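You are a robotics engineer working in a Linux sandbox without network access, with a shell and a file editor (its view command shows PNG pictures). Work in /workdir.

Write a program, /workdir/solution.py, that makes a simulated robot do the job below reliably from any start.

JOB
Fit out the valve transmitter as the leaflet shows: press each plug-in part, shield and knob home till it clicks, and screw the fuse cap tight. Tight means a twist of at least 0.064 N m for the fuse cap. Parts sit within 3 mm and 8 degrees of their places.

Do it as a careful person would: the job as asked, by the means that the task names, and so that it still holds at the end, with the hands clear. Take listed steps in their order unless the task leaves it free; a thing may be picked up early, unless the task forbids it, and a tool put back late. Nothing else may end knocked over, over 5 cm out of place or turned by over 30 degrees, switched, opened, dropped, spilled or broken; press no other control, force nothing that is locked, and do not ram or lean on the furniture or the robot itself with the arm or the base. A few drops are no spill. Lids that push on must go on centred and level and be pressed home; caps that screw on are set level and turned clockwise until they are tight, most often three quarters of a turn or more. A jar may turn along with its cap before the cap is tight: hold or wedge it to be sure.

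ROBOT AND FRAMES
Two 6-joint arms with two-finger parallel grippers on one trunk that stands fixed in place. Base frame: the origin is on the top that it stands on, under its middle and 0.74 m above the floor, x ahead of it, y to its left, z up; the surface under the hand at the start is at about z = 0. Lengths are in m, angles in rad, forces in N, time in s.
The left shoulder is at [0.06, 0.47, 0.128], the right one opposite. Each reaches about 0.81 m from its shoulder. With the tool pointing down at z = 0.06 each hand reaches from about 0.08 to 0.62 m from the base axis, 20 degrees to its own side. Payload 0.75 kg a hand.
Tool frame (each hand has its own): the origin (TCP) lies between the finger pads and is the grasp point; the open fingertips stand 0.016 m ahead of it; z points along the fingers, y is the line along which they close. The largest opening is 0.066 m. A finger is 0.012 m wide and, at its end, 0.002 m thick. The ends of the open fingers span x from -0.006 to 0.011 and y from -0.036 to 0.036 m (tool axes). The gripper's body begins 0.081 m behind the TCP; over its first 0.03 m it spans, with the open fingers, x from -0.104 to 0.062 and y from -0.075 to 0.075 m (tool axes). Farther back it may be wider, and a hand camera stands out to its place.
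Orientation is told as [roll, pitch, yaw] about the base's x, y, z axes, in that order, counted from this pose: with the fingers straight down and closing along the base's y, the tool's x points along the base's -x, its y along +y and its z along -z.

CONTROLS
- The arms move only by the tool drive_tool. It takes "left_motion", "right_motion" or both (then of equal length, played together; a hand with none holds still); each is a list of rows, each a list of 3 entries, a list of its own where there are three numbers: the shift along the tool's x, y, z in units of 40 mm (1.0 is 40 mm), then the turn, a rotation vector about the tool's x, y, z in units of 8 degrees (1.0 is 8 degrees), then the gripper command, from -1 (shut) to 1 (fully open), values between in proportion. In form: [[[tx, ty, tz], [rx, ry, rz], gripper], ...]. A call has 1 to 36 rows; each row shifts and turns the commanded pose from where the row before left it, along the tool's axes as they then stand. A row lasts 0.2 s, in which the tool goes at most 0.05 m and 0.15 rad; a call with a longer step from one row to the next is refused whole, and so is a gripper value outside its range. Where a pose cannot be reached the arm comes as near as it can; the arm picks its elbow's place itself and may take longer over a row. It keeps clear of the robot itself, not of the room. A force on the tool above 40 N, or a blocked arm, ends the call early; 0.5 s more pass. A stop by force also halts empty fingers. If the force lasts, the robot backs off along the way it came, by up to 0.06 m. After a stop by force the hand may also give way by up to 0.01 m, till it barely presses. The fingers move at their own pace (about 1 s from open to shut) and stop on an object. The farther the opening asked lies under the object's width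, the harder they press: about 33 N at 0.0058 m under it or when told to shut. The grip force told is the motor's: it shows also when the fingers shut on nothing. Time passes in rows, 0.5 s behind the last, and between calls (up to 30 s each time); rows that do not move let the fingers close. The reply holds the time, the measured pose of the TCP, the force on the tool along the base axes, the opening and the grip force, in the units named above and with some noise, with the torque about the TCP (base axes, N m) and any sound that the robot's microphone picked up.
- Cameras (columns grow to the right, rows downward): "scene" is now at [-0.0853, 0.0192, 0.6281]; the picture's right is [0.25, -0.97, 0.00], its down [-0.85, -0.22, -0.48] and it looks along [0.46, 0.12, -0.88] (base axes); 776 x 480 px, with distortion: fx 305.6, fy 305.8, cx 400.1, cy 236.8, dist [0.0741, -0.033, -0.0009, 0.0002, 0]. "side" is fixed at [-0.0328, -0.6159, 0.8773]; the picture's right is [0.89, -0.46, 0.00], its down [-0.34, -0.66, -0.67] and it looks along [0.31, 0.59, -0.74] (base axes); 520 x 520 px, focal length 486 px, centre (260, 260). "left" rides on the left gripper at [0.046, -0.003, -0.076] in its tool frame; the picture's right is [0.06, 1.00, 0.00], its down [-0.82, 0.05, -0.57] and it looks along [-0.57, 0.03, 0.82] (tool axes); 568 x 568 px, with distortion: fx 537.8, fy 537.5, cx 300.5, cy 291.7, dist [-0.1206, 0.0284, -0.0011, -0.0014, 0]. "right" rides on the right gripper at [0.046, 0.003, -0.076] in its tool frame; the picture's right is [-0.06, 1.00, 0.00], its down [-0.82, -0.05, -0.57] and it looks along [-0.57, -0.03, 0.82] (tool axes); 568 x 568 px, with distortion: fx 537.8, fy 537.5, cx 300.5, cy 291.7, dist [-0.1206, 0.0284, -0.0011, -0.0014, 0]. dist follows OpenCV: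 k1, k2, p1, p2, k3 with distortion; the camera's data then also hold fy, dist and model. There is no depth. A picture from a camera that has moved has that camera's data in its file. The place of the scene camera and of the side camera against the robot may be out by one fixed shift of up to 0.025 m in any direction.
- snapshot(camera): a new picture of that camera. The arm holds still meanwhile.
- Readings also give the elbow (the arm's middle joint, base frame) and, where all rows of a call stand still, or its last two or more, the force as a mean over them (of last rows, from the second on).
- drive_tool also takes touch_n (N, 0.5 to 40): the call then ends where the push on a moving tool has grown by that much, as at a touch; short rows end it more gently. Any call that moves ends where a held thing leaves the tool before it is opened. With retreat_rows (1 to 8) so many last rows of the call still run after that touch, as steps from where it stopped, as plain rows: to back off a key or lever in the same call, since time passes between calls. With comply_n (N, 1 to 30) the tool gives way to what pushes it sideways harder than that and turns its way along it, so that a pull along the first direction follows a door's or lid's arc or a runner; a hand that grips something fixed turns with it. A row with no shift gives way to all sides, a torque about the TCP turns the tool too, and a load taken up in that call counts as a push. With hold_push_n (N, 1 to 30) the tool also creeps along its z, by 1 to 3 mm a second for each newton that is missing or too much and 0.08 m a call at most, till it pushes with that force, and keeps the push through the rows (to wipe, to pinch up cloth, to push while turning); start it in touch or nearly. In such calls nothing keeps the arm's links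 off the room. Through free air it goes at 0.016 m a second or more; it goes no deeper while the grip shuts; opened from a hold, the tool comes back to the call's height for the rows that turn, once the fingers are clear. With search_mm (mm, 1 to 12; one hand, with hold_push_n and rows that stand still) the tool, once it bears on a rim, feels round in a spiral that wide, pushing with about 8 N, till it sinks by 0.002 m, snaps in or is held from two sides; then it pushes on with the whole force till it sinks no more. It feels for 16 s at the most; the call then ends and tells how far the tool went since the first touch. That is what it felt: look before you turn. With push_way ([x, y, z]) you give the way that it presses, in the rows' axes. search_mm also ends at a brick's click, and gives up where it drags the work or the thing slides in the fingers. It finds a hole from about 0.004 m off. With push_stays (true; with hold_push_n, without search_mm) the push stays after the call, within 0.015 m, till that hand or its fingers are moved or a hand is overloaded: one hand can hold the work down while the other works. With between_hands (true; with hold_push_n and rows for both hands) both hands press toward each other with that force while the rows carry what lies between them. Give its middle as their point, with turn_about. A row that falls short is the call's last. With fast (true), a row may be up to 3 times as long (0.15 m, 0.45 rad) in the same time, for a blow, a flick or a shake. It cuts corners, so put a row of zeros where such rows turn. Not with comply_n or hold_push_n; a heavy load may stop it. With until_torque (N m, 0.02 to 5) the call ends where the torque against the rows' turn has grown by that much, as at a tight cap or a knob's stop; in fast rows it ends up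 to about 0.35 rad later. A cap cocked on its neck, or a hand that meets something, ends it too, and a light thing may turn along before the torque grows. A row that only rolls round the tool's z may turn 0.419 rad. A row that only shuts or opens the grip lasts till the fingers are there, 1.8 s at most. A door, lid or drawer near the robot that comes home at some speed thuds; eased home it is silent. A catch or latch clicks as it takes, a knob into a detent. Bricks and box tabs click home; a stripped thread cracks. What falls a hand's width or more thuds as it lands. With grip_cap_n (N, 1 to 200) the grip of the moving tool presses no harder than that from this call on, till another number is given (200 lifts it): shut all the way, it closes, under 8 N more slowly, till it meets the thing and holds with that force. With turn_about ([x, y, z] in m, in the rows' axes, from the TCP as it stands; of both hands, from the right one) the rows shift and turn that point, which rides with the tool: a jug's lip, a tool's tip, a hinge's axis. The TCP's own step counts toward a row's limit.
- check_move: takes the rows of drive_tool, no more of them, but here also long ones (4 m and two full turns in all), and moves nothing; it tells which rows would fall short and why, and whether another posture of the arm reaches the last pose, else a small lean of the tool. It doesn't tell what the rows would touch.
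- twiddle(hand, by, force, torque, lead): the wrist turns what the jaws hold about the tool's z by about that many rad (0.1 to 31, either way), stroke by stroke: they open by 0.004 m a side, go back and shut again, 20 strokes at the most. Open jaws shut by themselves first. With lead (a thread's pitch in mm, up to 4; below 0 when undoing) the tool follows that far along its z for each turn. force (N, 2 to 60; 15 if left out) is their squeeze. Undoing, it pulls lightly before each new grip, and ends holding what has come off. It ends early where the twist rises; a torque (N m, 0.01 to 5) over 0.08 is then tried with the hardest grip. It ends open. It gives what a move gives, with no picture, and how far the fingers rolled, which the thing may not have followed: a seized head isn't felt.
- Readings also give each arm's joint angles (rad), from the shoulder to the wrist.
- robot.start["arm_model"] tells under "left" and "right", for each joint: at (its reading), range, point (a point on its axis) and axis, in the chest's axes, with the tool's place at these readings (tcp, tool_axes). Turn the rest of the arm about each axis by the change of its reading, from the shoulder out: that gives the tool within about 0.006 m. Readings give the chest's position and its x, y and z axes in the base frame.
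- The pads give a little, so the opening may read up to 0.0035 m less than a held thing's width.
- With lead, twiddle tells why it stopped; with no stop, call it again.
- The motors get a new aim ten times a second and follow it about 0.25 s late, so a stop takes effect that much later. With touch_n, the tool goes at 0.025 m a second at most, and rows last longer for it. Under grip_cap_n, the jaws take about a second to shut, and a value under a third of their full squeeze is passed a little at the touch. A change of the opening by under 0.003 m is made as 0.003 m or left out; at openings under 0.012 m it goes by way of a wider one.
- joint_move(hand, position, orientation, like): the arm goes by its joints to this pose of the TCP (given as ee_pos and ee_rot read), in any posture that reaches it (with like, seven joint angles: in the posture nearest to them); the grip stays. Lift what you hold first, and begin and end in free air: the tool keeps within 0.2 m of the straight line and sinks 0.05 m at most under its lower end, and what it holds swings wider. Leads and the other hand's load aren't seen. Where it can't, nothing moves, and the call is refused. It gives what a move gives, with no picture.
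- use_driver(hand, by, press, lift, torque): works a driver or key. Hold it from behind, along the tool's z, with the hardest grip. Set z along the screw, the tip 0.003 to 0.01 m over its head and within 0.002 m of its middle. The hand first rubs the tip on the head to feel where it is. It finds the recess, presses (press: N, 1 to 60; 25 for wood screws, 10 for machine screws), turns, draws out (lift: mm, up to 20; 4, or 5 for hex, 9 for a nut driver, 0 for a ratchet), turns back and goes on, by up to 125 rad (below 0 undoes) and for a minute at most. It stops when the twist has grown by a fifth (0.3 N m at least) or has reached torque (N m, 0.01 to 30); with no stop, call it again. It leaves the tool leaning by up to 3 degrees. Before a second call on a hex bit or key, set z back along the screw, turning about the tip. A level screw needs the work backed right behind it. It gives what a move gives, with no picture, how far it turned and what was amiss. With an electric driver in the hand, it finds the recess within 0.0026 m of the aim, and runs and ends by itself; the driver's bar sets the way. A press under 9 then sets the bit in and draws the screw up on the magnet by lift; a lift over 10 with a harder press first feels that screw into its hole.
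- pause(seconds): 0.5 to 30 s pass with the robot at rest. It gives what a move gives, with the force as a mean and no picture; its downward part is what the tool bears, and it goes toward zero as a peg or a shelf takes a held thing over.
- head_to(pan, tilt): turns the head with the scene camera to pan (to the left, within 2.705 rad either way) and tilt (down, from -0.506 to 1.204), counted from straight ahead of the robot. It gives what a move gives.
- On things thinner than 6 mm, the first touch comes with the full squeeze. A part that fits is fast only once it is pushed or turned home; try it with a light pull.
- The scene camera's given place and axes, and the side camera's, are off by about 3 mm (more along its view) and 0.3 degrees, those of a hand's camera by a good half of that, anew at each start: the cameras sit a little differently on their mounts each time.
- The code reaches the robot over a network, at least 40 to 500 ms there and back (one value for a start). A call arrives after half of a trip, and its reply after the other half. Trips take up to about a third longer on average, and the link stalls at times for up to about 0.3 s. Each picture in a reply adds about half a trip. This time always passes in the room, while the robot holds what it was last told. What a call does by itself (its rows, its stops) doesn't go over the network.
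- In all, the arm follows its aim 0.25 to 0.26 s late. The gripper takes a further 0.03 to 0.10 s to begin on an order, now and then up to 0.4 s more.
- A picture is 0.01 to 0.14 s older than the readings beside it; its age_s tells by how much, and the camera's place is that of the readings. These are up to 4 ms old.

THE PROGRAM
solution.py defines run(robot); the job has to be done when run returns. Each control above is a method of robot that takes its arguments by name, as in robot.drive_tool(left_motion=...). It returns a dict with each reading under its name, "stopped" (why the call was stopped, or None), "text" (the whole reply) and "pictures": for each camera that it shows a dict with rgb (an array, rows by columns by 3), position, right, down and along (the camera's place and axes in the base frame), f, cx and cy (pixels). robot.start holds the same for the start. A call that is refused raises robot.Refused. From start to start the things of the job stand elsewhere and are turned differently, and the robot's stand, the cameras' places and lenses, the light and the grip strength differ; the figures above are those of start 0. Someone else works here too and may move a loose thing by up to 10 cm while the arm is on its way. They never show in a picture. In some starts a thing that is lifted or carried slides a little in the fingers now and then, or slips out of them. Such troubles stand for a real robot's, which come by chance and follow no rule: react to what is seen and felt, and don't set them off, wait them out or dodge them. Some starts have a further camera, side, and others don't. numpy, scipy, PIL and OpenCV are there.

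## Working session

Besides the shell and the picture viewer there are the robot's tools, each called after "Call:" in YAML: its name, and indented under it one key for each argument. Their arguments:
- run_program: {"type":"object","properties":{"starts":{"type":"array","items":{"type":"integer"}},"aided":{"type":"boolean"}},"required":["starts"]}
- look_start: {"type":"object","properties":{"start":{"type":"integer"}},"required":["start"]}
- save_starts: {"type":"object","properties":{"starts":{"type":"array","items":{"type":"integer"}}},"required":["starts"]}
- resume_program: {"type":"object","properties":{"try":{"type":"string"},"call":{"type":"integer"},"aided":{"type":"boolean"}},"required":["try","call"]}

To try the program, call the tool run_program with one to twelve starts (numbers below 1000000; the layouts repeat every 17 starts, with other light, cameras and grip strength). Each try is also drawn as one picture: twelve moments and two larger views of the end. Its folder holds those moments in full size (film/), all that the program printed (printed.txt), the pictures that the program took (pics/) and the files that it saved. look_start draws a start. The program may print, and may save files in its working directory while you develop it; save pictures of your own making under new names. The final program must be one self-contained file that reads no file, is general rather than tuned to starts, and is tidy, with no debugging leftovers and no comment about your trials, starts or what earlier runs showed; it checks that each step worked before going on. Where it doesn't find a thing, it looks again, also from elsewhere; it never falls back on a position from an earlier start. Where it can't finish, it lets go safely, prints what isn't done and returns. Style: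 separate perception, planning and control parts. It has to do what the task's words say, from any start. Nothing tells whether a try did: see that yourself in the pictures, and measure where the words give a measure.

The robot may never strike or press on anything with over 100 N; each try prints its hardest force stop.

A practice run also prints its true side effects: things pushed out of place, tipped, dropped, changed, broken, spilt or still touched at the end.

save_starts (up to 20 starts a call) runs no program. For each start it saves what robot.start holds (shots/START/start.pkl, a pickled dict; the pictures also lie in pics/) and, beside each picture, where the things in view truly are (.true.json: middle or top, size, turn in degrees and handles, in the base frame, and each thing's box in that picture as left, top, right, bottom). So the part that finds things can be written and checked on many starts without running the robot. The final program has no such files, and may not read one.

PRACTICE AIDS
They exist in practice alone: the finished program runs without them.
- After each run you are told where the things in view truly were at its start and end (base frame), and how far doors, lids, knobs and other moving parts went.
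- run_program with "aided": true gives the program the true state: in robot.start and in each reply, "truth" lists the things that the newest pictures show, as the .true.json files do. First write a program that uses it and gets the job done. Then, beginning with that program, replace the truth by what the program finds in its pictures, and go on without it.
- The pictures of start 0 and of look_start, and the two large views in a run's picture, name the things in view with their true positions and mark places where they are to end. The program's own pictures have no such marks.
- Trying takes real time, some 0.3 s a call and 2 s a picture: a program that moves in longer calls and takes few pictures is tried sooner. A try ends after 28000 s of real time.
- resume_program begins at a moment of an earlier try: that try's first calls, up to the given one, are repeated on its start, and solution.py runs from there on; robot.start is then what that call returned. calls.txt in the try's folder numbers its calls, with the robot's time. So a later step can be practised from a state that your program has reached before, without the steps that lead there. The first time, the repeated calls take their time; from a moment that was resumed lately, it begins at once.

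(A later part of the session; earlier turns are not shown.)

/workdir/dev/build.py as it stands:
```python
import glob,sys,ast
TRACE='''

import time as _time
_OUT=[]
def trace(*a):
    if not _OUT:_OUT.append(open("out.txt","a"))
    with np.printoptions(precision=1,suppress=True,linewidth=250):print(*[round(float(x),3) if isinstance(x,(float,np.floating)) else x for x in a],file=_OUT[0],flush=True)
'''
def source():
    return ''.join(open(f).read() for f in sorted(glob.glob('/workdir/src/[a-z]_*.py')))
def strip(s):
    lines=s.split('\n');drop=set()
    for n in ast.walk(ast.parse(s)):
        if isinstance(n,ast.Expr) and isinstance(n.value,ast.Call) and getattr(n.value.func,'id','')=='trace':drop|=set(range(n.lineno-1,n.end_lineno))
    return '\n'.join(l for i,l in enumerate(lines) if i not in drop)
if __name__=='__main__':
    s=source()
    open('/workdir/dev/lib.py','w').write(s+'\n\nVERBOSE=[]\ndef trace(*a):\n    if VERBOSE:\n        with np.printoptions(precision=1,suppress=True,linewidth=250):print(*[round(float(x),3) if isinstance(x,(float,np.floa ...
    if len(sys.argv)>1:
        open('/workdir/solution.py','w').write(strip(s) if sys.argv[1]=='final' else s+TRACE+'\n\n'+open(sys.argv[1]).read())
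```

```bash
cd /workdir && cat src/w_job.py src/t_crew.py src/v_cap.py src/k_bench.py
```

```text
# ======================================================================
# The job
# ======================================================================

MOST_MOVES = 16
MOST_SEARCHES = 2


class Job:
    def __init__(self, robot):
        self.crew = Crew(robot)
        self.bench = self.crew.bench
        self.planner = Planner(self.bench)

    def survey(self):
        self.crew.find_fixtures()
        self.crew.search(earlier=self.crew.calibrate())

    def find(self, name):
        """Makes sure that the parts gone missing are found again, and that one of a kind is at hand."""
        bench = self.bench
        while bench.last_seen:
            self.crew.search(bench.last_seen.pop())
        for searches in itertools.count():
            if any(part.kind.name == name for part in bench.loose_parts()):
                return
            if searches == MOST_SEARCHES:
                raise Trouble("no %s is to be found" % name)
            self.crew.search()
            bench.phantoms.clear()

    def fit_one(self, name):
        """Brings a part of a kind to a seat, moving it or others about as it takes."""
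        searches = 0
        for _ in range(MOST_MOVES):
            self.find(name)
            for part in self.bench.loose_parts():
                if part.kind.name == name and part.certainty < 0.2 and part.posture != "racked":
                    self.crew.examine(part)
            if self.bench.last_seen:
                continue
            move = self.planner.next_move()
            if move is None:
                trace("NO MOVE")
                searches += 1
                if searches > MOST_SEARCHES:
                    break
                self.planner.setbacks.clear()
                self.crew.search()
                continue
            try:
                if isinstance(move, Nudge):
                    trace("DRAG", move.part.kind.name, move.side, move.run * 1e3, move.tool[:3] * 100)
                    nudge_part(self.crew, move)
                else:
                    trace("MOVE", move)
                    Handling(self.crew, self.planner, move).carry_out()
            except Trouble as trouble:
                trace("TROUBLE", trouble)
            part = move.part
            if part.posture == "fitted":
                # The other parts are heard or felt to go home.
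                if name != "cooler" or self.crew.is_seated(part):
                    return part
                part.posture = "racked"
        raise Trouble("the %s could not be fitted" % name)

    def refasten(self, near):
        """Presses the parts round a seat home again if one of them has been heard to come loose."""
        fitted = [part for part in self.bench.parts if part.posture == "fitted" and part.kind.name in PRESSES]
        topmost = {(part.seat.x, part.seat.y): part for part in sorted(fitted, key=lambda part: part.middle[Z])}
        for part in sorted(topmost.values(), key=lambda part: np.hypot(part.seat.x - near.x, part.seat.y - near.y))[:4]:
            if self.crew.unexplained_clicks() < 0:
                trace("REFASTEN", part.kind.name)
                press_home(self.crew, self.planner, part)
        if self.crew.unexplained_clicks() < 0:
            raise Trouble("a part near the %s has come loose" % near.kind)

    def fit_all(self):
        open_seats = self.planner.open_seats
        while open_seats:
            trace("STEP", self)
            part = self.fit_one(open_seats[0].kind)
            if part.kind.name == "fuse cap":
                tighten_cap(self.crew, part)
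            self.refasten(part.seat)
            open_seats.remove(part.seat)

    def stand_down(self):
        for side in SIDES:
            try:
                self.crew.park(side)
            except Trouble as trouble:
                print("Stopped: %s." % trouble)


def run(robot):
    job = Job(robot)
    try:
        job.survey()
        job.fit_all()
    except (Trouble, robot.Refused) as trouble:
        print("Stopped: %s." % trouble)
        print("Not done: " + ", ".join(seat.kind for seat in job.planner.open_seats))
    job.stand_down()


# ======================================================================
# Control: moving about and looking
# ======================================================================

TRAVEL_HEIGHT = 0.026


class Trouble(Exception):
    """A step did not work out."""


class Crew:
    """Both arms, with their cameras, at the bench."""

    def __init__(self, robot):
        self.robot = robot
        self.bench = Bench()
        self.arms = {side: Arm(robot, side) for side in SIDES}
        self.last_pictures = {}

    def space(self, side, without=(), height=None, other_q=None):
        """An arm's free space; unless told otherwise it keeps above whatever may lie on the table unseen."""
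        arm, other = self.arms[side], self.arms[OTHER_SIDE[side]]
        if height is None:
            height = TRAVEL_HEIGHT if self.bench.surveyed else UNKNOWN_HEIGHT
        return FreeSpace(arm.kinematics, arm.offsets, height, self.bench.solids(without), other.q if other_q is None else other_q)

    def travel(self, side, goal, load=NO_LOAD, without=()):
        arm = self.arms[side]
        opening = arm.opening
        for _ in range(3):
            space = self.space(side, without)
            start = np.clip(arm.q, space.low + 0.002, space.high - 0.002)
            corners = PathFinder(space, start, goal, arm.opening, load).find()
            if corners is None:
                raise Trouble("no free way for the %s arm" % side)
            stopped = arm.follow(np.concatenate([joint_line(a, b) for a, b in zip(corners, corners[1:])]))
            trace("travel", side, len(corners), stopped, (arm.q - goal) * 1e3)
            if len(load) and arm.opening < opening - 0.004:
                raise Trouble("the %s hand has lost its load" % side)
            if not stopped and np.abs(arm.q - goal).max() < 0.04:
                return
            arm.relax()
        raise Trouble("the %s arm does not get through" % side)

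    def park(self, side):
        if joint_distance(self.arms[side].q, PARKED[side]) > 0.15:
            self.travel(side, PARKED[side])

    def snap(self, side):
        arm = self.arms[side]
        picture = Picture(self.robot.snapshot(camera=side)["pictures"][side], side, arm.read_q, arm.opening)
        self.bench.calibration.place(picture)
        self.bench.note_table_colour(picture)
        self.last_pictures[side] = picture
        return picture

    def tour(self, side, postures):
        """Takes a picture in each of the postures that the arm gets to."""
        pictures = []
        for q in nearest_first(self.arms[side].q, postures):
            try:
                self.park(OTHER_SIDE[side])
                self.travel(side, q)
                self.arms[side].open_to(FULL_OPENING)
                pictures.append(self.snap(side))
            except Trouble:
                continue
        return pictures

    def head_picture(self, pan, tilt):
        self.robot.head_to(pan=pan, tilt=tilt)
        return Picture(self.robot.snapshot(camera="scene")["pictures"]["scene"])

    def find_fixtures(self):
        """Finds the chassis and the leaflet with the head's camera."""
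        mounts = {side: inverse(arm.read_pose) @ camera_pose(self.robot.start["pictures"][side])
                  for side, arm in self.arms.items()}
        for side, arm in self.arms.items():
            arm.relax()
            self.park(side)
        for pan, tilt in ((0.04, 0.85), (0.25, 0.95), (-0.2, 0.75), (0.0, 1.05)):
            picture = self.head_picture(pan, tilt)
            chassis = find_chassis(picture)
            if chassis is None:
                continue
            anchor_head_picture(picture, chassis)
            leaflet = find_leaflet(picture, chassis)
            if leaflet is not None:
                self.bench.calibration, self.bench.leaflet = Calibration(mounts, chassis), leaflet
                return
        raise Trouble("the transmitter and its leaflet are not to be seen")

    def calibrate(self):
        """Looks at the chassis from many sides to learn where the hands really are; gives the pictures."""
        bench, pictures, lacking = self.bench, [], SIDES
        leaflet_from_chassis = inverse(bench.chassis) @ bench.leaflet
        for _ in range(3):
            for side in lacking:
                taken = [PARKED[side]] + [picture.read_q for picture in pictures if picture.side == side]
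                self.park(OTHER_SIDE[side])
                views = calibration_views(self.space(side), bench.calibration.mounts[side], bench.chassis, 9, taken)
                pictures += self.tour(side, views)
            agreeing = bench.calibration.learn(pictures)
            trace("calibration", agreeing, to_vector(bench.chassis) * 1e3, bench.calibration.numbers[3:] * 1e3)
            lacking = [side for side in SIDES if agreeing[side] < 7]
            if not lacking:
                bench.leaflet = bench.chassis @ leaflet_from_chassis
                for side, arm in self.arms.items():
                    arm.offsets, arm.kinematics = bench.calibration.offsets[side], bench.calibration.kinematics[side]
                return pictures
        raise Trouble("the hand cameras do not agree on where the transmitter is")

    def scan(self, points, times, earlier=()):
        """Takes pictures from above until each of the points has been seen so many times."""
        bench, views, sights = self.bench, [], []
        wanted = np.full(len(points), times)
        for picture in earlier:
            wanted -= in_sight(picture, picture.pose[None], points, bench.screens())[0]
        targets = np.unique(np.round(points[:, :2] / 0.08), axis=0) * 0.08
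        cameras = np.concatenate([camera_ring((x, y, 0), (0.33,), (0, 20), 4, 6) for x, y in targets])
        for side in SIDES:
            space = self.space(side, (), UNKNOWN_HEIGHT, PARKED[OTHER_SIDE[side]])
            own = cameras[cameras[:, Y, 3] * np.sign(SHOULDER[side][Y]) > -0.05]
            poses, postures = reachable_views(space, bench.calibration.mounts[side], own)
            views += [(pose, (side, q)) for pose, q in zip(poses, postures)]
            lens = self.last_pictures[side]
            lens.opening = FULL_OPENING
            lens.block_fingers(bench.calibration.mounts[side])
            sights.append(in_sight(lens, poses, points, bench.screens()))
        chosen = covering_views(views, np.concatenate(sights), wanted, 8)
        order = sorted(SIDES, key=lambda side: -joint_distance(self.arms[side].q, PARKED[side]))
        return [picture for side in order for picture in self.tour(side, [q for s, q in chosen if s == side])]

    def look_closely(self, point, direction, screens):
        """A close picture of a point from about a direction, in a list; empty if none can be had."""
        spaces = [self.space(side, (), UNKNOWN_HEIGHT, PARKED[OTHER_SIDE[side]]) for side in SIDES]
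        postures = {side: arm.q for side, arm in self.arms.items()}
        view = close_view(spaces, self.bench.calibration.mounts, point, direction, screens, postures)
        return self.tour(view[0], [view[1]]) if view else []

    def examine(self, part, earlier=()):
        """Looks closely at a part from two sides, to see whether it is there and which end is its foot."""
        screens, pictures = self.bench.screens_round(part), list(earlier)
        ways = unit((part.middle - self.bench.chassis[:3, 3]) * (1, 1, 0)) if part.is_upright else part.pose[:3, Z]
        for height, way in ((-0.002, -1), ((part.kind.height + 2) * MM, 1)):
            end = part.middle if part.is_upright else (part.pose @ (0, 0, height, 1))[:3]
            direction = unit(way * ways + (0.8 if part.kind.name == "shield" else 2) * UP)
            pictures += self.look_closely(end, direction, screens)
        seen = relocate(part, pictures, screens)
        if part.posture != "racked" and (part.posture != "standing" or part.kind.lies):
            seen = right_way_round(seen, pictures, screens)[0]
        trace("PIC", "examine", pictures, [(part.kind.outline, seen.pose), (part.kind.marks, seen.pose)])
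        trace("   examine", part.kind.name, seen.score, len(pictures))
        if seen.score < LEAST_SCORE:
            self.bench.lose(part, part.middle)
            self.bench.phantoms.append(part)
        else:
            part.pose, part.posture, part.score, part.certainty = seen.pose, seen.posture, 1.0, 1.0

    def is_seated(self, part):
        """Looks whether a part stands where it should on the chassis."""
        screens, top = self.bench.screens_round(part), (part.pose @ (0, 0, part.kind.height * MM, 1))[:3]
        for bearing in (np.pi, 2.0, -2.0):
            pictures = self.look_closely(top, unit(spin(Z, bearing)[:3, X] + UP), screens)
            prior = pose_prior(part.kind, part.pose, part.pose, (0.001, 0.001, 0.002, 0.03, 0.03, 0.03))
            pose, seen = fit_views(pictures, part.kind.outline, part.pose, prior, (3, 2, 1.4, 1), screens)
            score = likeness(part.kind, pictures, seen, screens)
            trace("PIC", "seated", pictures, [(part.kind.outline, pose)])
            trace("   seated", part.kind.name, score, to_vector(inverse(part.pose) @ pose) * 1e3)
            if score > LEAST_SCORE and is_near(part.pose, pose, 0.0028, 0.12):
                return True
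        return False

    def unexplained_clicks(self):
        """How many more latches have been heard to take than there are parts known to be latched."""
        latched = sum(part.posture == "fitted" and part.seat.clicks for part in self.bench.parts)
        return sum(arm.clicks for arm in self.arms.values()) - latched

    def search(self, around=None, earlier=()):
        """Looks for the parts that are lacking near a point; without one, takes stock of the whole table afresh."""
        bench = self.bench
        points = bench.open_table(0.02)
        if around is None:
            bench.parts = [part for part in bench.parts if part.posture in ("fitted", "racked")]
            bench.surveyed = False
        else:
            points = points[np.linalg.norm((points - around)[:, :2], axis=1) < 0.17]
        pictures = list(earlier) + self.scan(points, 2, earlier)
        view = TopView(pictures, points.min(0)[:2] - 0.02, points.max(0)[:2] + 0.02, bench.screens(), bench.is_open)
        for any_posture in (False, True) if earlier else (True,):
            bench.parts += find_parts(view, pictures, bench, any_posture)
        bench.surveyed = True
        for part in bench.loose_parts():
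            if part.score < SURE_SCORE:
                self.examine(part)
        trace("search", around, len(pictures), dict(bench.lacking()), [(p.kind.name, p.posture, round(p.score, 2)) for p in bench.loose_parts()])


# ======================================================================
# Control: screwing the fuse cap tight
# ======================================================================

CAP_GRIP = 20
CAP_HOLD = 0.031
CAP_STEP = 0.15
CAP_PUSH = 2
CAP_STROKES = 6
# The twist as it is read, with the wrist's own friction in it, at which the cap is well past tight.
TIGHT_TWIST = 0.17


def cap_stroke(space, cap, opening):
    """The posture with the hand straight above the cap, and the range through which the wrist can roll there."""
    q = space.kinematics.joints(cap.pose @ shift(z=CAP_HOLD) @ FINGERS_DOWN)
    rolls = np.arange(-2.85, 2.86, 0.05)
    postures = np.c_[np.tile(q[:5], (len(rolls), 1)), rolls]
    free = np.r_[False, space.clearance(postures, opening) > 0, False]
    starts, ends = np.flatnonzero(free[1:] & ~free[:-1]), np.flatnonzero(free[:-1] & ~free[1:])
    if not len(starts):
        return q, 0.0, 0.0
    longest = (ends - starts).argmax()
    return q, rolls[starts[longest]], rolls[ends[longest] - 1]


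def turn_cap(arm, q, last_roll, axis):
    """Rolls the wrist on from a posture, bearing down lightly; gives the angle turned and whether the cap is tight."""
    first_roll, twists = q[5], [0.0]
    while q[5] + CAP_STEP < last_roll:
        tool = arm.kinematics.tool(q) @ spin(Z, CAP_STEP)
        tool[Z, 3] = arm.tool[Z, 3] - 0.0003
        q = arm.kinematics.joints(tool)
        if arm.push(tool, axis, CAP_PUSH, rolling=True):
            break
        twists.append(arm.reply[arm.side + "_torque"][Z])
        if twists[-1] > TIGHT_TWIST and twists[-1] + twists[-2] > 1.6 * TIGHT_TWIST:
            trace("   twists", np.array(twists) * 100)
            return q[5] - first_roll, True
    trace("   twists", np.array(twists) * 100)
    return q[5] - first_roll, False


def tighten_cap(crew, cap):
    """Turns the cap clockwise, stroke by stroke, until it is found tight again on a fresh grip."""
    opening = HOLDS["fuse cap"][2][0] * MM + 0.007
    strokes = {side: cap_stroke(crew.space(side, [cap], 0.0, PARKED[OTHER_SIDE[side]]), cap, opening) for side in SIDES}
    side = max(SIDES, key=lambda s: strokes[s][2] - strokes[s][1])
    arm, (q, first_roll, last_roll) = crew.arms[side], strokes[side]
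    trace("cap stroke", side, first_roll, last_roll)
    if last_roll - first_roll < 1:
        raise Trouble("there is no room to turn the fuse cap")
    start = arm.kinematics.tool(np.r_[q[:5], first_roll])
    crew.park(OTHER_SIDE[side])
    arm.open_to(opening)
    was_tight = False
    for _ in range(int(CAP_STROKES * 5.7 / (last_roll - first_roll))):
        crew.travel(side, arm.kinematics.joints(shift(z=0.03) @ start))
        arm.relax()
        arm.go_straight(start, 0.2, True)
        arm.settle(start, np.array([0, 0, 0.008]), 0.0007)
        arm.set_grip(0, grip_cap_n=CAP_GRIP)
        if abs(arm.opening - opening + 0.0085) > 0.003:
            arm.set_grip(opening, grip_cap_n=FULL_GRIP)
            arm.go_straight(shift(z=0.03) @ arm.tool, 0.3)
            break
        turned, tight = turn_cap(arm, arm.kinematics.joints(start), last_roll, cap.pose[:3, 3])
        arm.ease_off()
        arm.set_grip(opening, grip_cap_n=FULL_GRIP)
        arm.go_straight(shift(z=0.03) @ arm.tool, 0.3)
        if tight and was_tight and turned < 1:
            return
        was_tight = tight
    raise Trouble("the fuse cap does not get tight")


# ======================================================================
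# Perception: what is known of the bench
# ======================================================================

UNKNOWN_HEIGHT = 0.045
# Until the chassis and the leaflet are found, the arms stay out of everywhere that they may be.
UNKNOWN_SOLIDS = [Solid.box(shift(), (0.17, 0.48), (-0.22, 0.25), (0, 0.115)),
                  Solid.box(shift(), (0.46, 0.9), (-0.32, 0.35), (0, 0.14)),
                  Solid.box(shift(), (0.52, 0.9), (-0.32, 0.35), (0, 0.29)),
                  Solid.box(shift(), (-1, 1), (0.585, 0.9), (0, 1)), Solid.box(shift(), (0.68, 1), (-1, 1), (0, 1))]


class Bench:
    def __init__(self):
        self.calibration = None
        self.leaflet = None
        self.surveyed = False
        self.parts = []
        self.last_seen = []     # near where parts have gone missing
        self.phantoms = []      # parts that a close look did not bear out
        self.table_colours = dict.fromkeys(SIDES, np.zeros(3))

    @property
    def chassis(self):
        return self.calibration.chassis

    def fixtures(self):
        if self.leaflet is None:
            return list(UNKNOWN_SOLIDS)
        return chassis_solids(self.chassis) + [leaflet_solid(self.leaflet)]

    def loose_parts(self):
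        return [part for part in self.parts if part.posture != "fitted"]

    def solids(self, without=()):
        """Everything that is in an arm's way."""
        return self.fixtures() + [solid for part in self.parts if part not in without for solid in part.solids()]

    def screens(self):
        return [(BULK_OUTLINE, self.chassis), (LEAFLET_OUTLINE, self.leaflet)]

    def screens_round(self, part):
        """All that may hide a part."""
        others = [(other.kind.outline, other.pose) for other in self.parts if other is not part]
        return self.screens() + [(CHASSIS_OUTLINE, self.chassis)] + others

    def lose(self, part, near):
        self.parts.remove(part)
        self.last_seen.append(near)

    def lacking(self):
        """How many parts of each kind have yet to be found."""
        return Counter(PART_COUNTS) - Counter(part.kind.name for part in self.parts)

    def is_open(self, points, margin=0.0):
        """Which points, just over the table, are clear of its fixtures."""
        on_table = (points - self.chassis[:3, 3]) @ self.chassis[:3, :2] / MM
        free = ((on_table > TABLE[0]) & (on_table < TABLE[1])).all(-1)
        in_leaflet = (points - self.leaflet[:3, 3]) @ self.leaflet[:3, :2] / MM
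        free &= (in_leaflet[..., X] < -5) | (np.abs(in_leaflet[..., Y]) > LEAFLET_SIZE[1] / 2 + 10)
        bulk = [box_solid(self.chassis, corners) for corners in [FOOTPRINT] + RACKS]
        for solid in bulk + STAND_SOLIDS:
            free &= solid.distance(points) > margin
        return free

    def open_table(self, spacing, margin=0.0):
        """A grid of points just over the table, where there are no fixtures."""
        x, y = np.meshgrid(*[np.arange(low * MM, high * MM, spacing) for low, high in zip(*TABLE)])
        points = move_points(self.chassis, np.c_[x.ravel(), y.ravel(), np.full(x.size, 0.01 - DECK_HEIGHT)])
        return points[self.is_open(points, margin) & (points[:, X] > -0.02)]

    def note_table_colour(self, picture):
        points = self.open_table(0.012, 0.004) * (1, 1, 0)
        pixels = picture.project(points)
        shows = picture.shows(pixels) & ((points - picture.pose[:3, 3]) @ picture.pose[:3, Z] > 0.03)
        shows[shows] = ~screened(points[shows], picture.pose[:3, 3], self.screens(), 0.003)
        if shows.sum() > 25:
            colours = colour_features(sample_image(picture.rgb, pixels[None, shows])[0])
            self.table_colours[picture.side] = np.median(colours, 0)
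        picture.table = self.table_colours[picture.side]
```

```bash
cd /workdir; rm -f dev/resume.txt; python dev/build.py dev/job.py; cat dev/job.py
```

```text
import sys,pickle,os,traceback;sys.path.insert(0,'/workdir/dev')
_N=[0,0,None];_T=[None];_run=run;_t0=_time.process_time()
class _Rec:
    def __init__(s,robot):s.r=robot;s.Refused=robot.Refused;s.start=robot.start
    def __getattr__(s,n):
        f=getattr(s.r,n)
        def g(**kw):
            _N[0]+=1;r=f(**kw);_N[2]=r.get('time',_N[2]);_T[0]=r.get('truth',_T[0]);return r
        return g
_trace=trace
def _pack(p):return dict(jpg=cv2.imencode('.png',p.rgb)[1] if False else None,n=p.n,pose=p.pose,side=p.side,read_q=p.read_q,opening=p.opening,table=p.table,lens=p.lens,dist=p.distortion)
_init=Picture.__init__
def _pinit(s,*a,**k):_init(s,*a,**k);s.n=_N[0]
Picture.__init__=_pinit
def trace(*a):
    if a[0]=='PIC':
        for p in a[2]:
            im=(255*(p.rgb/255)**0.7).astype('u1');im[p.blocked]=im[p.blocked]//2+np.array([0,0,60],'u1')
            for (o,W),col in zip(a[3],((0,255,0),(255,0,255),(255,255,0))):
                if o is not None:
                    for u in edge_samples(p,o,W)[1]:cv2.circle(im,tuple(np.round(u*16).astype(int)),14,col,-1,cv2.LINE_AA,4)
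            cv2.imwrite('o%04d_%s.jpg'%(p.n,a[1]),im[...,::-1])
            if a[1] in('ref','held','pre') and _T[0]:
                t=_truth(KINDS[_N[1]],a[3][0][1])
                if t:_trace('   TRUE',a[1],'#%d'%p.n,t[0]*1e3,t[1:],np.degrees(np.arccos(a[3][0][1][2,2])))
            pickle.dump((_pack(p),a[1],[W for _,W in a[3]],_N[1],_T[0]),open('pics.pkl','ab'))
    elif a[0]=='NO MOVE':
        _trace(*a);_N.append(0)
        if len(_N)>4 and _J:raise Trouble('dev abort')
    elif a[0]=='HEARD':
        if a[1]:_trace('   HEARD',*a[1])
    elif a[0]=='MOVE':
        m=a[1];g=m.grasp;_N[1]=m.part.kind.name
        _trace('MOVE #%d t=%s'%(_N[0],_N[2]),m.part.kind.name,m.part.posture,m.part.middle*1e3,m.side,'tau',int(round(np.degrees(np.arctan2(g[2,0],-g[2,2])))),g[:3,3]*1e3,'->',m.place.posture,m.end.pose[:3,3]*1e3,'cost',m.cost,m.start.opening*1e3,m.end.opening*1e3,'cpu %.0f'%(_time.process_time()-_t0))
    elif a[0]=='STEP':
        j=a[1];b=j.bench;c=b.calibration;O=j.planner.open_seats;n=19-len(O);_N[1]=O[0].kind;_trace('STEP',n,O[0].kind,'#%d'%_N[0],'clicks',j.crew.unexplained_clicks())
        pickle.dump(dict(call=_N[0],n=n,mounts=c.given_mounts,first=c.first_chassis,numbers=c.numbers,leaflet=b.leaflet,table=b.table_colours,parts=[(p.kind.name,p.pose,p.posture,p.score,p.certainty) for p in b.parts],arms={s:(r.lags,r.lag_doubt,r.aim,r.grip) for s,r in j.crew.arms.items()}),open('state%d.pkl'%n,'wb'))
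    else:
        _trace(*a)
        if 0 and _J and _T[0] and a[0].strip() in('sink','press','hover','OUTCOME','let go') and 'crystal' in _N[1]:
            _J[0].crew.robot.snapshot(camera='scene');T=_T[0];T=T['things'] if isinstance(T,dict) else T
            _trace('      truth',[(t['centre'],t.get('tilt'),t['yaw']) for t in T if t['name']==_N[1]])
_J=[]
def restore(j,robot,path):
    d=pickle.load(open('/workdir/runs/'+path,'rb'));b=j.bench;_N[0]=d['call'];_J.append(j)
    b.calibration=Calibration(d['mounts'],d['first']);b.calibration.adopt(d['numbers']);b.leaflet=d['leaflet'];b.table_colours=d['table'];b.surveyed=True
    b.parts=[Part(KINDS[p[0]],*p[1:]) for p in d['parts']]
    for p in b.parts:
        p.score=1
        if p.kind.name=='fuse' and p.posture!='fitted':p.certainty=0
    O=j.planner.open_seats;j.all=list(O)
    for p in b.parts:
        if p.posture=='fitted':
            p.seat=min((s for s in O if s.kind==p.kind.name),key=lambda s:np.linalg.norm((s.pose(b.chassis)-p.pose)[:3,3]));O.remove(p.seat);j.crew.arms['left'].clicks+=p.seat.clicks
    for s,r in j.crew.arms.items():
        r.lags,r.lag_doubt,r.aim,r.grip=d['arms'][s];r.offsets=b.calibration.offsets[s];r.kinematics=b.calibration.kinematics[s];j.crew.snap(s)
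def run(robot):
    robot=_Rec(robot);R=open('/workdir/dev/resume.txt').read().split() if os.path.exists('/workdir/dev/resume.txt') else []
    if R:
        Job.survey=lambda j:restore(j,robot,R[0])
        if len(R)>1:
            global MOST_MOVES;MOST_MOVES=4;fo=Job.fit_one
            def fit_one(j,name):
                try:return fo(j,name)
                except Trouble as t:
                    _trace('GIVE UP',t);p=Part(KINDS[name],np.eye(4),'fitted',seat=j.planner.open_seats[0]);j.bench.parts=[q for q in j.bench.parts if not(q.seat and q.posture!='fitted')];j.bench.last_seen.clear();return p
            Job.fit_one=fit_one;Crew.search=lambda *a,**k:None
            sv=Job.survey
            def survey(j):sv(j);j.planner.open_seats[:]=[j.all[int(i)] for i in R[1:]]
            Job.survey=survey
    try:_run(robot)
    except Exception:_trace(traceback.format_exc());print('CRASH',traceback.format_exc()[-300:])
    _trace('END #%d'%_N[0],_N[2],'cpu %.0f'%(_time.process_time()-_t0))

_NAMES={'coil':'tank coil','cooler':'anode cooler','fuse':'cartridge fuse','relay':'antenna relay','shield':'valve shield'}
def _truth(kind,pose):
    T=_T[0]
    if not T:return None
    T=T['things'] if isinstance(T,dict) else T
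    c=(pose@(0,0,(kind.height-kind.pins)/2*MM,1))[:3];n=_NAMES.get(kind.name,kind.name)
    L=[t for t in T if n in t['name'] and np.linalg.norm(t['centre']-c)<0.04]
    if not L:return None
    t=min(L,key=lambda t:np.linalg.norm(t['centre']-c));return np.array(t['centre'])-c,t.get('tilt'),t['yaw']
```

Call:
run_program:
  starts: [39,38,48,25,26,28]
  aided: true

```text
start 39: the program ran to its end; ended at 1204 s after 421 calls; force stops 0; side effects: none; picture: runs/037_start39/film.png
truly, at the start (base frame, m): anode cooler middle [0.131, 0.15, 0.009], turned -34.0 degrees; anode cooler middle [0.02, 0.346, 0.009], turned -140.0 degrees; cartridge fuse middle [0.432, -0.273, 0.019], turned -145.0 degrees; output valve middle [0.14, 0.211, 0.019], turned 82.0 degrees; output valve middle [0.235, 0.477, 0.018], turned -127.0 degrees; tank coil middle [0.564, 0.348, 0.015], turned 7.0 degrees; antenna relay middle [0.435, 0.085, 0.014], turned -169.0 degrees; small valve middle [0.41, -0.321, 0.01], turned 101.0 degrees; valve shield middle [0.381, -0.21, 0.016], turned -71.0 degrees; small valve middle [0.327, -0.353, 0.01], turned -175.0 degrees; valve shield middle [0.27, -0.343, 0.016], turned -101.0 degrees; small valve middle [0.279, -0.442, 0.01], turned -85.0 degrees; valve shield middle [0.392, -0.414, 0.016], turned -6.0 degrees; red crystal middle [0.136, -0.349, 0.005], turned -173.0 degrees; yellow crystal middle [0.151, -0.214, 0.005], turned -137.0 degrees; blue crystal middle [0.343, -0.272, 0.005], turned -104.0 degrees
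truly, at the end (base frame, m): anode cooler middle [0.354, -0.008, 0.153], turned 9.0 degrees; anode cooler middle [-0.001, 0.342, 0.009], turned -144.0 degrees; cartridge fuse middle [0.432, -0.273, 0.019], turned -145.0 degrees; output valve middle [0.354, -0.008, 0.102], turned 76.0 degrees; output valve middle [0.354, 0.058, 0.102], turned 56.0 degrees; tank coil middle [0.354, -0.074, 0.084], turned 83.0 degrees; antenna relay middle [0.435, 0.085, 0.014], turned -169.0 degrees; small valve middle [0.41, -0.321, 0.01], turned 101.0 degrees; valve shield middle [0.381, -0.21, 0.016], turned -71.0 degrees; small valve middle [0.327, -0.353, 0.01], turned -175.0 degrees; valve shield middle [0.27, -0.343, 0.016], turned -101.0 degrees; small valve middle [0.279, -0.442, 0.01], turned -85.0 degrees; valve shield middle [0.392, -0.414, 0.016], turned -6.0 degrees; red crystal middle [0.136, -0.349, 0.005], turned -173.0 degrees; yellow crystal middle [0.151, -0.214, 0.005], turned -137.0 degrees; blue crystal middle [0.343, -0.272, 0.005], turned -104.0 degrees
Stopped: the cooler could not be fitted.
Not done: cooler, small valve, small valve, small valve, shield, shield, shield, relay, fuse, fuse cap, red crystal, yellow crystal, blue crystal, knob, knob

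start 38: the program ran to its end; ended at 2618 s after 1085 calls; force stops 0; side effects: none; picture: runs/037_start38/film.png
truly, at the start (base frame, m): anode cooler middle [0.388, 0.265, 0.009], turned -55.0 degrees; anode cooler middle [0.123, 0.346, 0.009], turned 68.0 degrees; cartridge fuse middle [0.2, -0.262, 0.019], turned -118.0 degrees; output valve middle [0.454, 0.239, 0.018], turned 2.0 degrees; output valve middle [0.478, 0.356, 0.018], turned -37.0 degrees; tank coil middle [0.443, 0.053, 0.015], turned -178.0 degrees; antenna relay middle [0.138, 0.214, 0.014], turned -97.0 degrees; small valve middle [0.347, -0.143, 0.01], turned 2.0 degrees; valve shield middle [0.453, -0.038, 0.016], turned -93.0 degrees; small valve middle [0.279, -0.334, 0.011], turned 100.0 degrees; valve shield middle [0.366, -0.3, 0.016], turned -140.0 degrees; small valve middle [0.441, -0.199, 0.01], turned 89.0 degrees; valve shield middle [0.475, -0.417, 0.016], turned -76.0 degrees; red crystal middle [0.146, -0.085, 0.005], turned -175.0 degrees; yellow crystal middle [0.417, -0.409, 0.005], turned 6.0 degrees; blue crystal middle [0.455, -0.108, 0.005], turned -54.0 degrees
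truly, at the end (base frame, m): anode cooler middle [0.354, 0.057, 0.153], turned 16.0 degrees; anode cooler middle [0.354, -0.008, 0.153], turned -143.0 degrees; cartridge fuse middle [0.287, 0.164, 0.069], turned 135.0 degrees; output valve middle [0.354, 0.058, 0.102], turned 27.0 degrees; output valve middle [0.354, -0.008, 0.102], turned 28.0 degrees; tank coil middle [0.354, -0.074, 0.084], turned 69.0 degrees; antenna relay middle [0.286, 0.112, 0.072], turned 90.0 degrees; small valve middle [0.292, 0.0, 0.077], turned -93.0 degrees; valve shield middle [0.292, 0.058, 0.08], turned -132.0 degrees; small valve middle [0.292, -0.058, 0.077], turned -56.0 degrees; valve shield middle [0.292, 0.0, 0.08], turned -75.0 degrees; small valve middle [0.292, 0.058, 0.077], turned -123.0 degrees; valve shield middle [0.292, -0.058, 0.08], turned -136.0 degrees; red crystal middle [0.236, 0.158, 0.064], turned -90.0 degrees; yellow crystal middle [0.236, 0.108, 0.064], turned -90.0 degrees; blue crystal middle [0.236, 0.058, 0.064], turned -90.0 degrees

start 48: the program ran to its end; ended at 1723 s after 682 calls; force stops 1, the hardest at 41 N; side effects: none; picture: runs/037_start48/film.png
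truly, at the start (base frame, m): anode cooler middle [0.431, 0.145, 0.009], turned -90.0 degrees; anode cooler middle [0.177, 0.433, 0.009], turned -83.0 degrees; cartridge fuse middle [0.379, -0.247, 0.019], turned -33.0 degrees; output valve middle [0.438, 0.372, 0.018], turned 3.0 degrees; output valve middle [0.294, 0.496, 0.018], turned -132.0 degrees; tank coil middle [0.509, 0.259, 0.015], turned -136.0 degrees; antenna relay middle [0.127, 0.203, 0.014], turned 170.0 degrees; small valve middle [0.449, 0.001, 0.01], turned -56.0 degrees; valve shield middle [0.391, -0.483, 0.016], turned -152.0 degrees; small valve middle [0.084, -0.07, 0.01], turned 27.0 degrees; valve shield middle [0.445, -0.078, 0.016], turned 85.0 degrees; small valve middle [0.495, -0.366, 0.01], turned -175.0 degrees; valve shield middle [0.411, -0.394, 0.016], turned 124.0 degrees; red crystal middle [0.237, -0.437, 0.005], turned -72.0 degrees; yellow crystal middle [0.309, -0.387, 0.005], turned 127.0 degrees; blue crystal middle [0.247, -0.39, 0.005], turned -106.0 degrees
truly, at the end (base frame, m): anode cooler middle [0.354, -0.008, 0.153], turned 15.0 degrees; anode cooler middle [0.354, 0.058, 0.153], turned 7.0 degrees; cartridge fuse middle [0.379, -0.247, 0.019], turned -33.0 degrees; output valve middle [0.354, -0.008, 0.102], turned 25.0 degrees; output valve middle [0.354, 0.058, 0.102], turned 27.0 degrees; tank coil middle [0.354, -0.074, 0.084], turned 85.0 degrees; antenna relay middle [0.291, 0.112, 0.073], turned 0.0 degrees; small valve middle [0.292, -0.058, 0.077], turned -79.0 degrees; valve shield middle [0.292, 0.058, 0.08], turned -119.0 degrees; small valve middle [0.292, 0.0, 0.077], turned -92.0 degrees; valve shield middle [0.292, 0.0, 0.08], turned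 -96.0 degrees; small valve middle [0.292, 0.058, 0.077], turned -108.0 degrees; valve shield middle [0.292, -0.058, 0.08], turned -123.0 degrees; red crystal middle [0.237, -0.437, 0.005], turned -72.0 degrees; yellow crystal middle [0.309, -0.387, 0.005], turned 127.0 degrees; blue crystal middle [0.247, -0.39, 0.005], turned -106.0 degrees
Stopped: the relay could not be fitted.
Not done: relay, fuse, fuse cap, red crystal, yellow crystal, blue crystal, knob, knob

start 25: the program ran to its end; ended at 2404 s after 1014 calls; force stops 0; side effects: none; picture: runs/037_start25/film.png
truly, at the start (base frame, m): anode cooler middle [0.431, 0.451, 0.009], turned -179.0 degrees; anode cooler middle [0.463, 0.225, 0.009], turned 109.0 degrees; cartridge fuse middle [0.149, -0.264, 0.019], turned 62.0 degrees; output valve middle [0.208, 0.362, 0.018], turned -1.0 degrees; output valve middle [0.44, 0.355, 0.018], turned -86.0 degrees; tank coil middle [0.554, 0.259, 0.015], turned -180.0 degrees; antenna relay middle [0.315, 0.378, 0.014], turned 41.0 degrees; small valve middle [0.344, -0.419, 0.01], turned 74.0 degrees; valve shield middle [0.119, -0.141, 0.016], turned -75.0 degrees; small valve middle [0.474, -0.412, 0.01], turned 149.0 degrees; valve shield middle [0.561, -0.43, 0.016], turned -12.0 degrees; small valve middle [0.486, -0.514, 0.01], turned -114.0 degrees; valve shield middle [0.541, -0.34, 0.016], turned 171.0 degrees; red crystal middle [0.227, -0.258, 0.005], turned -39.0 degrees; yellow crystal middle [0.225, -0.331, 0.005], turned -31.0 degrees; blue crystal middle [0.237, -0.52, 0.005], turned 142.0 degrees
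truly, at the end (base frame, m): anode cooler middle [0.404, -0.058, 0.153], turned 45.0 degrees; anode cooler middle [0.404, 0.008, 0.153], turned 63.0 degrees; cartridge fuse middle [0.336, 0.114, 0.069], turned -28.0 degrees; output valve middle [0.404, -0.058, 0.102], turned 101.0 degrees; output valve middle [0.404, 0.008, 0.102], turned 109.0 degrees; tank coil middle [0.404, -0.124, 0.084], turned 158.0 degrees; antenna relay middle [0.336, 0.062, 0.072], turned 180.0 degrees; small valve middle [0.342, -0.108, 0.077], turned -79.0 degrees; valve shield middle [0.342, 0.008, 0.08], turned -141.0 degrees; small valve middle [0.342, 0.008, 0.077], turned -124.0 degrees; valve shield middle [0.342, -0.05, 0.08], turned -92.0 degrees; small valve middle [0.342, -0.05, 0.077], turned -138.0 degrees; valve shield middle [0.342, -0.108, 0.08], turned -163.0 degrees; red crystal middle [0.286, 0.108, 0.064], turned -90.0 degrees; yellow crystal middle [0.286, 0.058, 0.064], turned -89.0 degrees; blue crystal middle [0.286, 0.008, 0.064], turned -90.0 degrees

start 26: the program ran to its end; ended at 2560 s after 1093 calls; force stops 0; side effects: none; picture: runs/037_start26/film.png
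truly, at the start (base frame, m): anode cooler middle [0.148, 0.187, 0.009], turned 37.0 degrees; anode cooler middle [0.214, 0.499, 0.009], turned 12.0 degrees; cartridge fuse middle [0.454, -0.398, 0.019], turned 154.0 degrees; output valve middle [0.482, 0.327, 0.018], turned 130.0 degrees; output valve middle [0.428, 0.449, 0.018], turned -161.0 degrees; tank coil middle [0.399, 0.28, 0.015], turned -75.0 degrees; antenna relay middle [0.076, 0.206, 0.014], turned 138.0 degrees; small valve middle [0.098, -0.167, 0.01], turned 6.0 degrees; valve shield middle [0.299, -0.47, 0.016], turned 70.0 degrees; small valve middle [0.476, -0.342, 0.01], turned -26.0 degrees; valve shield middle [0.144, -0.079, 0.016], turned 104.0 degrees; small valve middle [0.408, -0.33, 0.01], turned -169.0 degrees; valve shield middle [0.042, -0.315, 0.016], turned -17.0 degrees; red crystal middle [0.429, -0.141, 0.005], turned 168.0 degrees; yellow crystal middle [0.413, -0.236, 0.005], turned -93.0 degrees; blue crystal middle [0.364, -0.162, 0.005], turned 8.0 degrees
truly, at the end (base frame, m): anode cooler middle [0.354, 0.058, 0.153], turned 127.0 degrees; anode cooler middle [0.354, -0.008, 0.153], turned 102.0 degrees; cartridge fuse middle [0.286, 0.164, 0.069], turned 138.0 degrees; output valve middle [0.354, -0.008, 0.102], turned 26.0 degrees; output valve middle [0.354, 0.058, 0.102], turned 40.0 degrees; tank coil middle [0.354, -0.074, 0.084], turned 64.0 degrees; antenna relay middle [0.286, 0.112, 0.073], turned -90.0 degrees; small valve middle [0.292, -0.058, 0.077], turned -101.0 degrees; valve shield middle [0.292, 0.058, 0.08], turned -131.0 degrees; small valve middle [0.292, 0.058, 0.077], turned -124.0 degrees; valve shield middle [0.292, 0.0, 0.08], turned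 -126.0 degrees; small valve middle [0.292, 0.0, 0.077], turned -93.0 degrees; valve shield middle [0.292, -0.058, 0.08], turned -120.0 degrees; red crystal middle [0.236, 0.158, 0.064], turned -90.0 degrees; yellow crystal middle [0.236, 0.108, 0.064], turned -90.0 degrees; blue crystal middle [0.236, 0.058, 0.064], turned -90.0 degrees

start 28: the program ran to its end; ended at 2190 s after 973 calls; force stops 0; side effects: none; picture: runs/037_start28/film.png
truly, at the start (base frame, m): anode cooler middle [0.17, 0.154, 0.009], turned 105.0 degrees; anode cooler middle [0.48, 0.3, 0.009], turned -45.0 degrees; cartridge fuse middle [0.19, -0.349, 0.019], turned -101.0 degrees; output valve middle [0.186, 0.017, 0.018], turned 174.0 degrees; output valve middle [0.256, 0.416, 0.018], turned 19.0 degrees; tank coil middle [0.464, 0.211, 0.015], turned -97.0 degrees; antenna relay middle [0.499, 0.359, 0.014], turned 165.0 degrees; small valve middle [0.452, -0.273, 0.01], turned -83.0 degrees; valve shield middle [0.416, -0.332, 0.016], turned -142.0 degrees; small valve middle [0.184, -0.144, 0.01], turned -23.0 degrees; valve shield middle [0.461, -0.199, 0.016], turned -105.0 degrees; small valve middle [0.508, -0.369, 0.01], turned 0.0 degrees; valve shield middle [0.452, -0.442, 0.016], turned 83.0 degrees; red crystal middle [0.25, -0.415, 0.005], turned 97.0 degrees; yellow crystal middle [0.362, -0.399, 0.005], turned 1.0 degrees; blue crystal middle [0.314, -0.467, 0.005], turned 53.0 degrees
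truly, at the end (base frame, m): anode cooler middle [0.404, -0.058, 0.153], turned 164.0 degrees; anode cooler middle [0.404, 0.008, 0.153], turned -70.0 degrees; cartridge fuse middle [0.336, 0.114, 0.069], turned 63.0 degrees; output valve middle [0.404, 0.008, 0.102], turned 26.0 degrees; output valve middle [0.404, -0.058, 0.102], turned 116.0 degrees; tank coil middle [0.404, -0.124, 0.084], turned 90.0 degrees; antenna relay middle [0.336, 0.062, 0.072], turned 180.0 degrees; small valve middle [0.342, -0.108, 0.077], turned -78.0 degrees; valve shield middle [0.342, 0.008, 0.08], turned -170.0 degrees; small valve middle [0.342, 0.008, 0.077], turned 162.0 degrees; valve shield middle [0.342, -0.05, 0.08], turned -107.0 degrees; small valve middle [0.342, -0.05, 0.077], turned -138.0 degrees; valve shield middle [0.342, -0.108, 0.08], turned -162.0 degrees; red crystal middle [0.286, 0.108, 0.064], turned 90.0 degrees; yellow crystal middle [0.286, 0.058, 0.064], turned -90.0 degrees; blue crystal middle [0.286, 0.008, 0.064], turned -90.0 degrees
```

```bash
cd /workdir; cat > dev/dg.sh <<'EOF'
#!/bin/bash
for d in "$@"; do echo "== $d"; grep -E "STEP|TROUBLE|NO MOVE|DRAG|REFASTEN|ADAPT|^search|OUTCOME (blocked|silent|stopped)|examine|pop|thud|END" $d/out.txt | cut -c1-${W:-110} | awk '/^STEP/{printf "%s ", $2"@"$(NF-2); next}{print}'; done
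EOF
chmod +x dev/dg.sh; dev/dg.sh runs/037_start39 runs/037_start48
```

```text
== runs/037_start39
search None 47 {} [('output valve', 'lying', 1.03), ('output valve', 'lying', 0.98), ('coil', 'lying', 1.08), 
0@#106 1@#133 2@#163 3@#216 4@#241 DRAG cooler left [-25.9 -10.7   0. ] [[  0.4  80.  -60.    4.7]
   examine cooler 0.676 2
DRAG cooler left [-10.7 -25.9   0. ] [[ -8.7  68.7 -72.1  -0.6]
TROUBLE the left arm does not get through
DRAG cooler left [-10.7 -25.9   0. ] [[ -8.7  68.7 -72.1  -0.6]
TROUBLE the left arm does not get through
DRAG cooler left [-10.7 -25.9   0. ] [[ -8.7  68.7 -72.1  -0.6]
TROUBLE the left arm does not get through
NO MOVE
   examine small valve 1.096 2
search None 30 {} [('shield', 'lying', 1.2), ('shield', 'lying', 1.15), ('shield', 'lying', 0.76), ('relay', '
NO MOVE
   examine shield 1.122 2
search None 30 {} [('shield', 'lying', 1.2), ('shield', 'lying', 1.17), ('shield', 'lying', 1.0), ('relay', 'l
NO MOVE
END #421 1203.6 cpu 413
== runs/037_start48
search None 48 {} [('output valve', 'lying', 1.0), ('output valve', 'lying', 0.95), ('coil', 'lying', 1.08), (
0@#111 1@#138    ADAPT [-4.1 -0.1 -2.3 -0.4 23.5 -3.3]
2@#171 3@#203 4@#227 5@#254 6@#287    ADAPT [  2.3  -0.3  -6.7   1.2 -11.6   1.1]
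7@#348 8@#400    examine shield 1.17 2
   examine shield 1.273 2
   examine shield 1.259 2
   OUTCOME silent [290.3  57.2  50. ]
9@#474 10@#511 11@#569    examine relay 0.926 2
   ADAPT [  2.5  -0.1  -9.1  -0.3 -23.    1.5]
   ADAPT [-10.   -0.5  -6.3  14.2 -94.9 -15.1]
   OUTCOME silent [284.3 111.2  57. ]
END #682 1722.9 cpu 386
```

```bash
cd /workdir && dev/dg.sh runs/037_start{38,25,26,28}
```

```text
== runs/037_start38
   examine fuse cap 0.938 2
search None 48 {} [('output valve', 'lying', 1.06), ('output valve', 'lying', 0.94), ('coil', 'lying', 1.12), 
0@#112 1@#166 2@#198 3@#253 4@#279 5@#303 6@#334 7@#387 8@#441    examine shield 1.286 2
   examine shield 1.271 2
   examine shield 1.15 2
   OUTCOME silent [292.4  57.8  50. ]
9@#511 10@#546 11@#580    ADAPT [ 5.3 -0.  -9.   0.7 -5.1 -0.5]
12@#642 13@#669 14@#814    examine red crystal 0.987 3
15@#899    examine yellow crystal 0.748 2
16@#953    examine blue crystal 0.965 2
17@#1030 18@#1057 END #1085 2617.7 cpu 367
== runs/037_start25
search None 51 {} [('output valve', 'lying', 1.09), ('output valve', 'lying', 0.73), ('coil', 'lying', 1.03), 
0@#114    OUTCOME blocked [ 403.4 -126.    57. ]
1@#157    examine output valve 1.119 2
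2@#193 3@#224    HEARD pop
4@#251    HEARD pop
5@#277 6@#313 7@#345 8@#375    examine shield 1.241 2
   examine shield 1.249 2
   examine shield 1.271 2
   OUTCOME silent [341.8   6.2  50. ]
9@#448 10@#484 11@#541    examine relay 0.757 2
12@#575 13@#600 14@#749    examine red crystal 1.033 2
15@#827    examine yellow crystal 0.98 2
16@#904    examine blue crystal 0.94 2
17@#956 18@#984 END #1014 2403.7 cpu 339
== runs/037_start26
search None 48 {} [('output valve', 'lying', 0.99), ('output valve', 'lying', 0.97), ('coil', 'lying', 1.08), 
0@#108 1@#156 2@#185    ADAPT [-0.5 -0.1  1.7 -0.7 71.8  0.9]
3@#219 4@#247 5@#274 6@#308 7@#339 8@#368    examine shield 1.27 2
   examine shield 1.256 2
   examine shield 1.152 2
9@#415 10@#478    OUTCOME stopped short [289. -58.  50.]
   OUTCOME stopped short [289. -58.  50.]
   ADAPT [-1.5  0.1  1.3  1.7 70.5  1.4]
TROUBLE the shield does not go in
   examine shield 0.555 2
   examine shield 0.696 3
11@#608 TROUBLE the relay has slipped out of the fingers
search [0.2 0.2 0.1] 5 {} [('fuse cap', 'standing', 0.84), ('knob', 'standing', 1.22), ('knob', 'standing', 1.
   examine relay 0.773 2
12@#693 13@#718 14@#859 15@#937 16@#987 17@#1037 18@#1064 END #1093 2559.5 cpu 386
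== runs/037_start28
search None 50 {} [('output valve', 'lying', 1.07), ('output valve', 'lying', 1.05), ('coil', 'lying', 1.04), 
0@#113 1@#140 2@#170 3@#201    HEARD pop
4@#228 TROUBLE the fingers have missed the cooler
   examine cooler 0.026 3
search [0.5 0.3 0. ] 5 {} [('shield', 'lying', 1.19), ('shield', 'lying', 1.16), ('shield', 'lying', 1.14), ('
5@#283 6@#311 7@#344 8@#397    examine shield 1.161 2
   examine shield 1.169 2
   examine shield 1.24 2
   OUTCOME silent [341.2   6.7  50. ]
9@#468 10@#505 11@#542 12@#597 13@#622 14@#765    ADAPT [ 2.9 -0.2 -6.7  1.7  0.4  0.5]
15@#818 16@#868 17@#918 18@#945 END #973 2189.4 cpu 285
```

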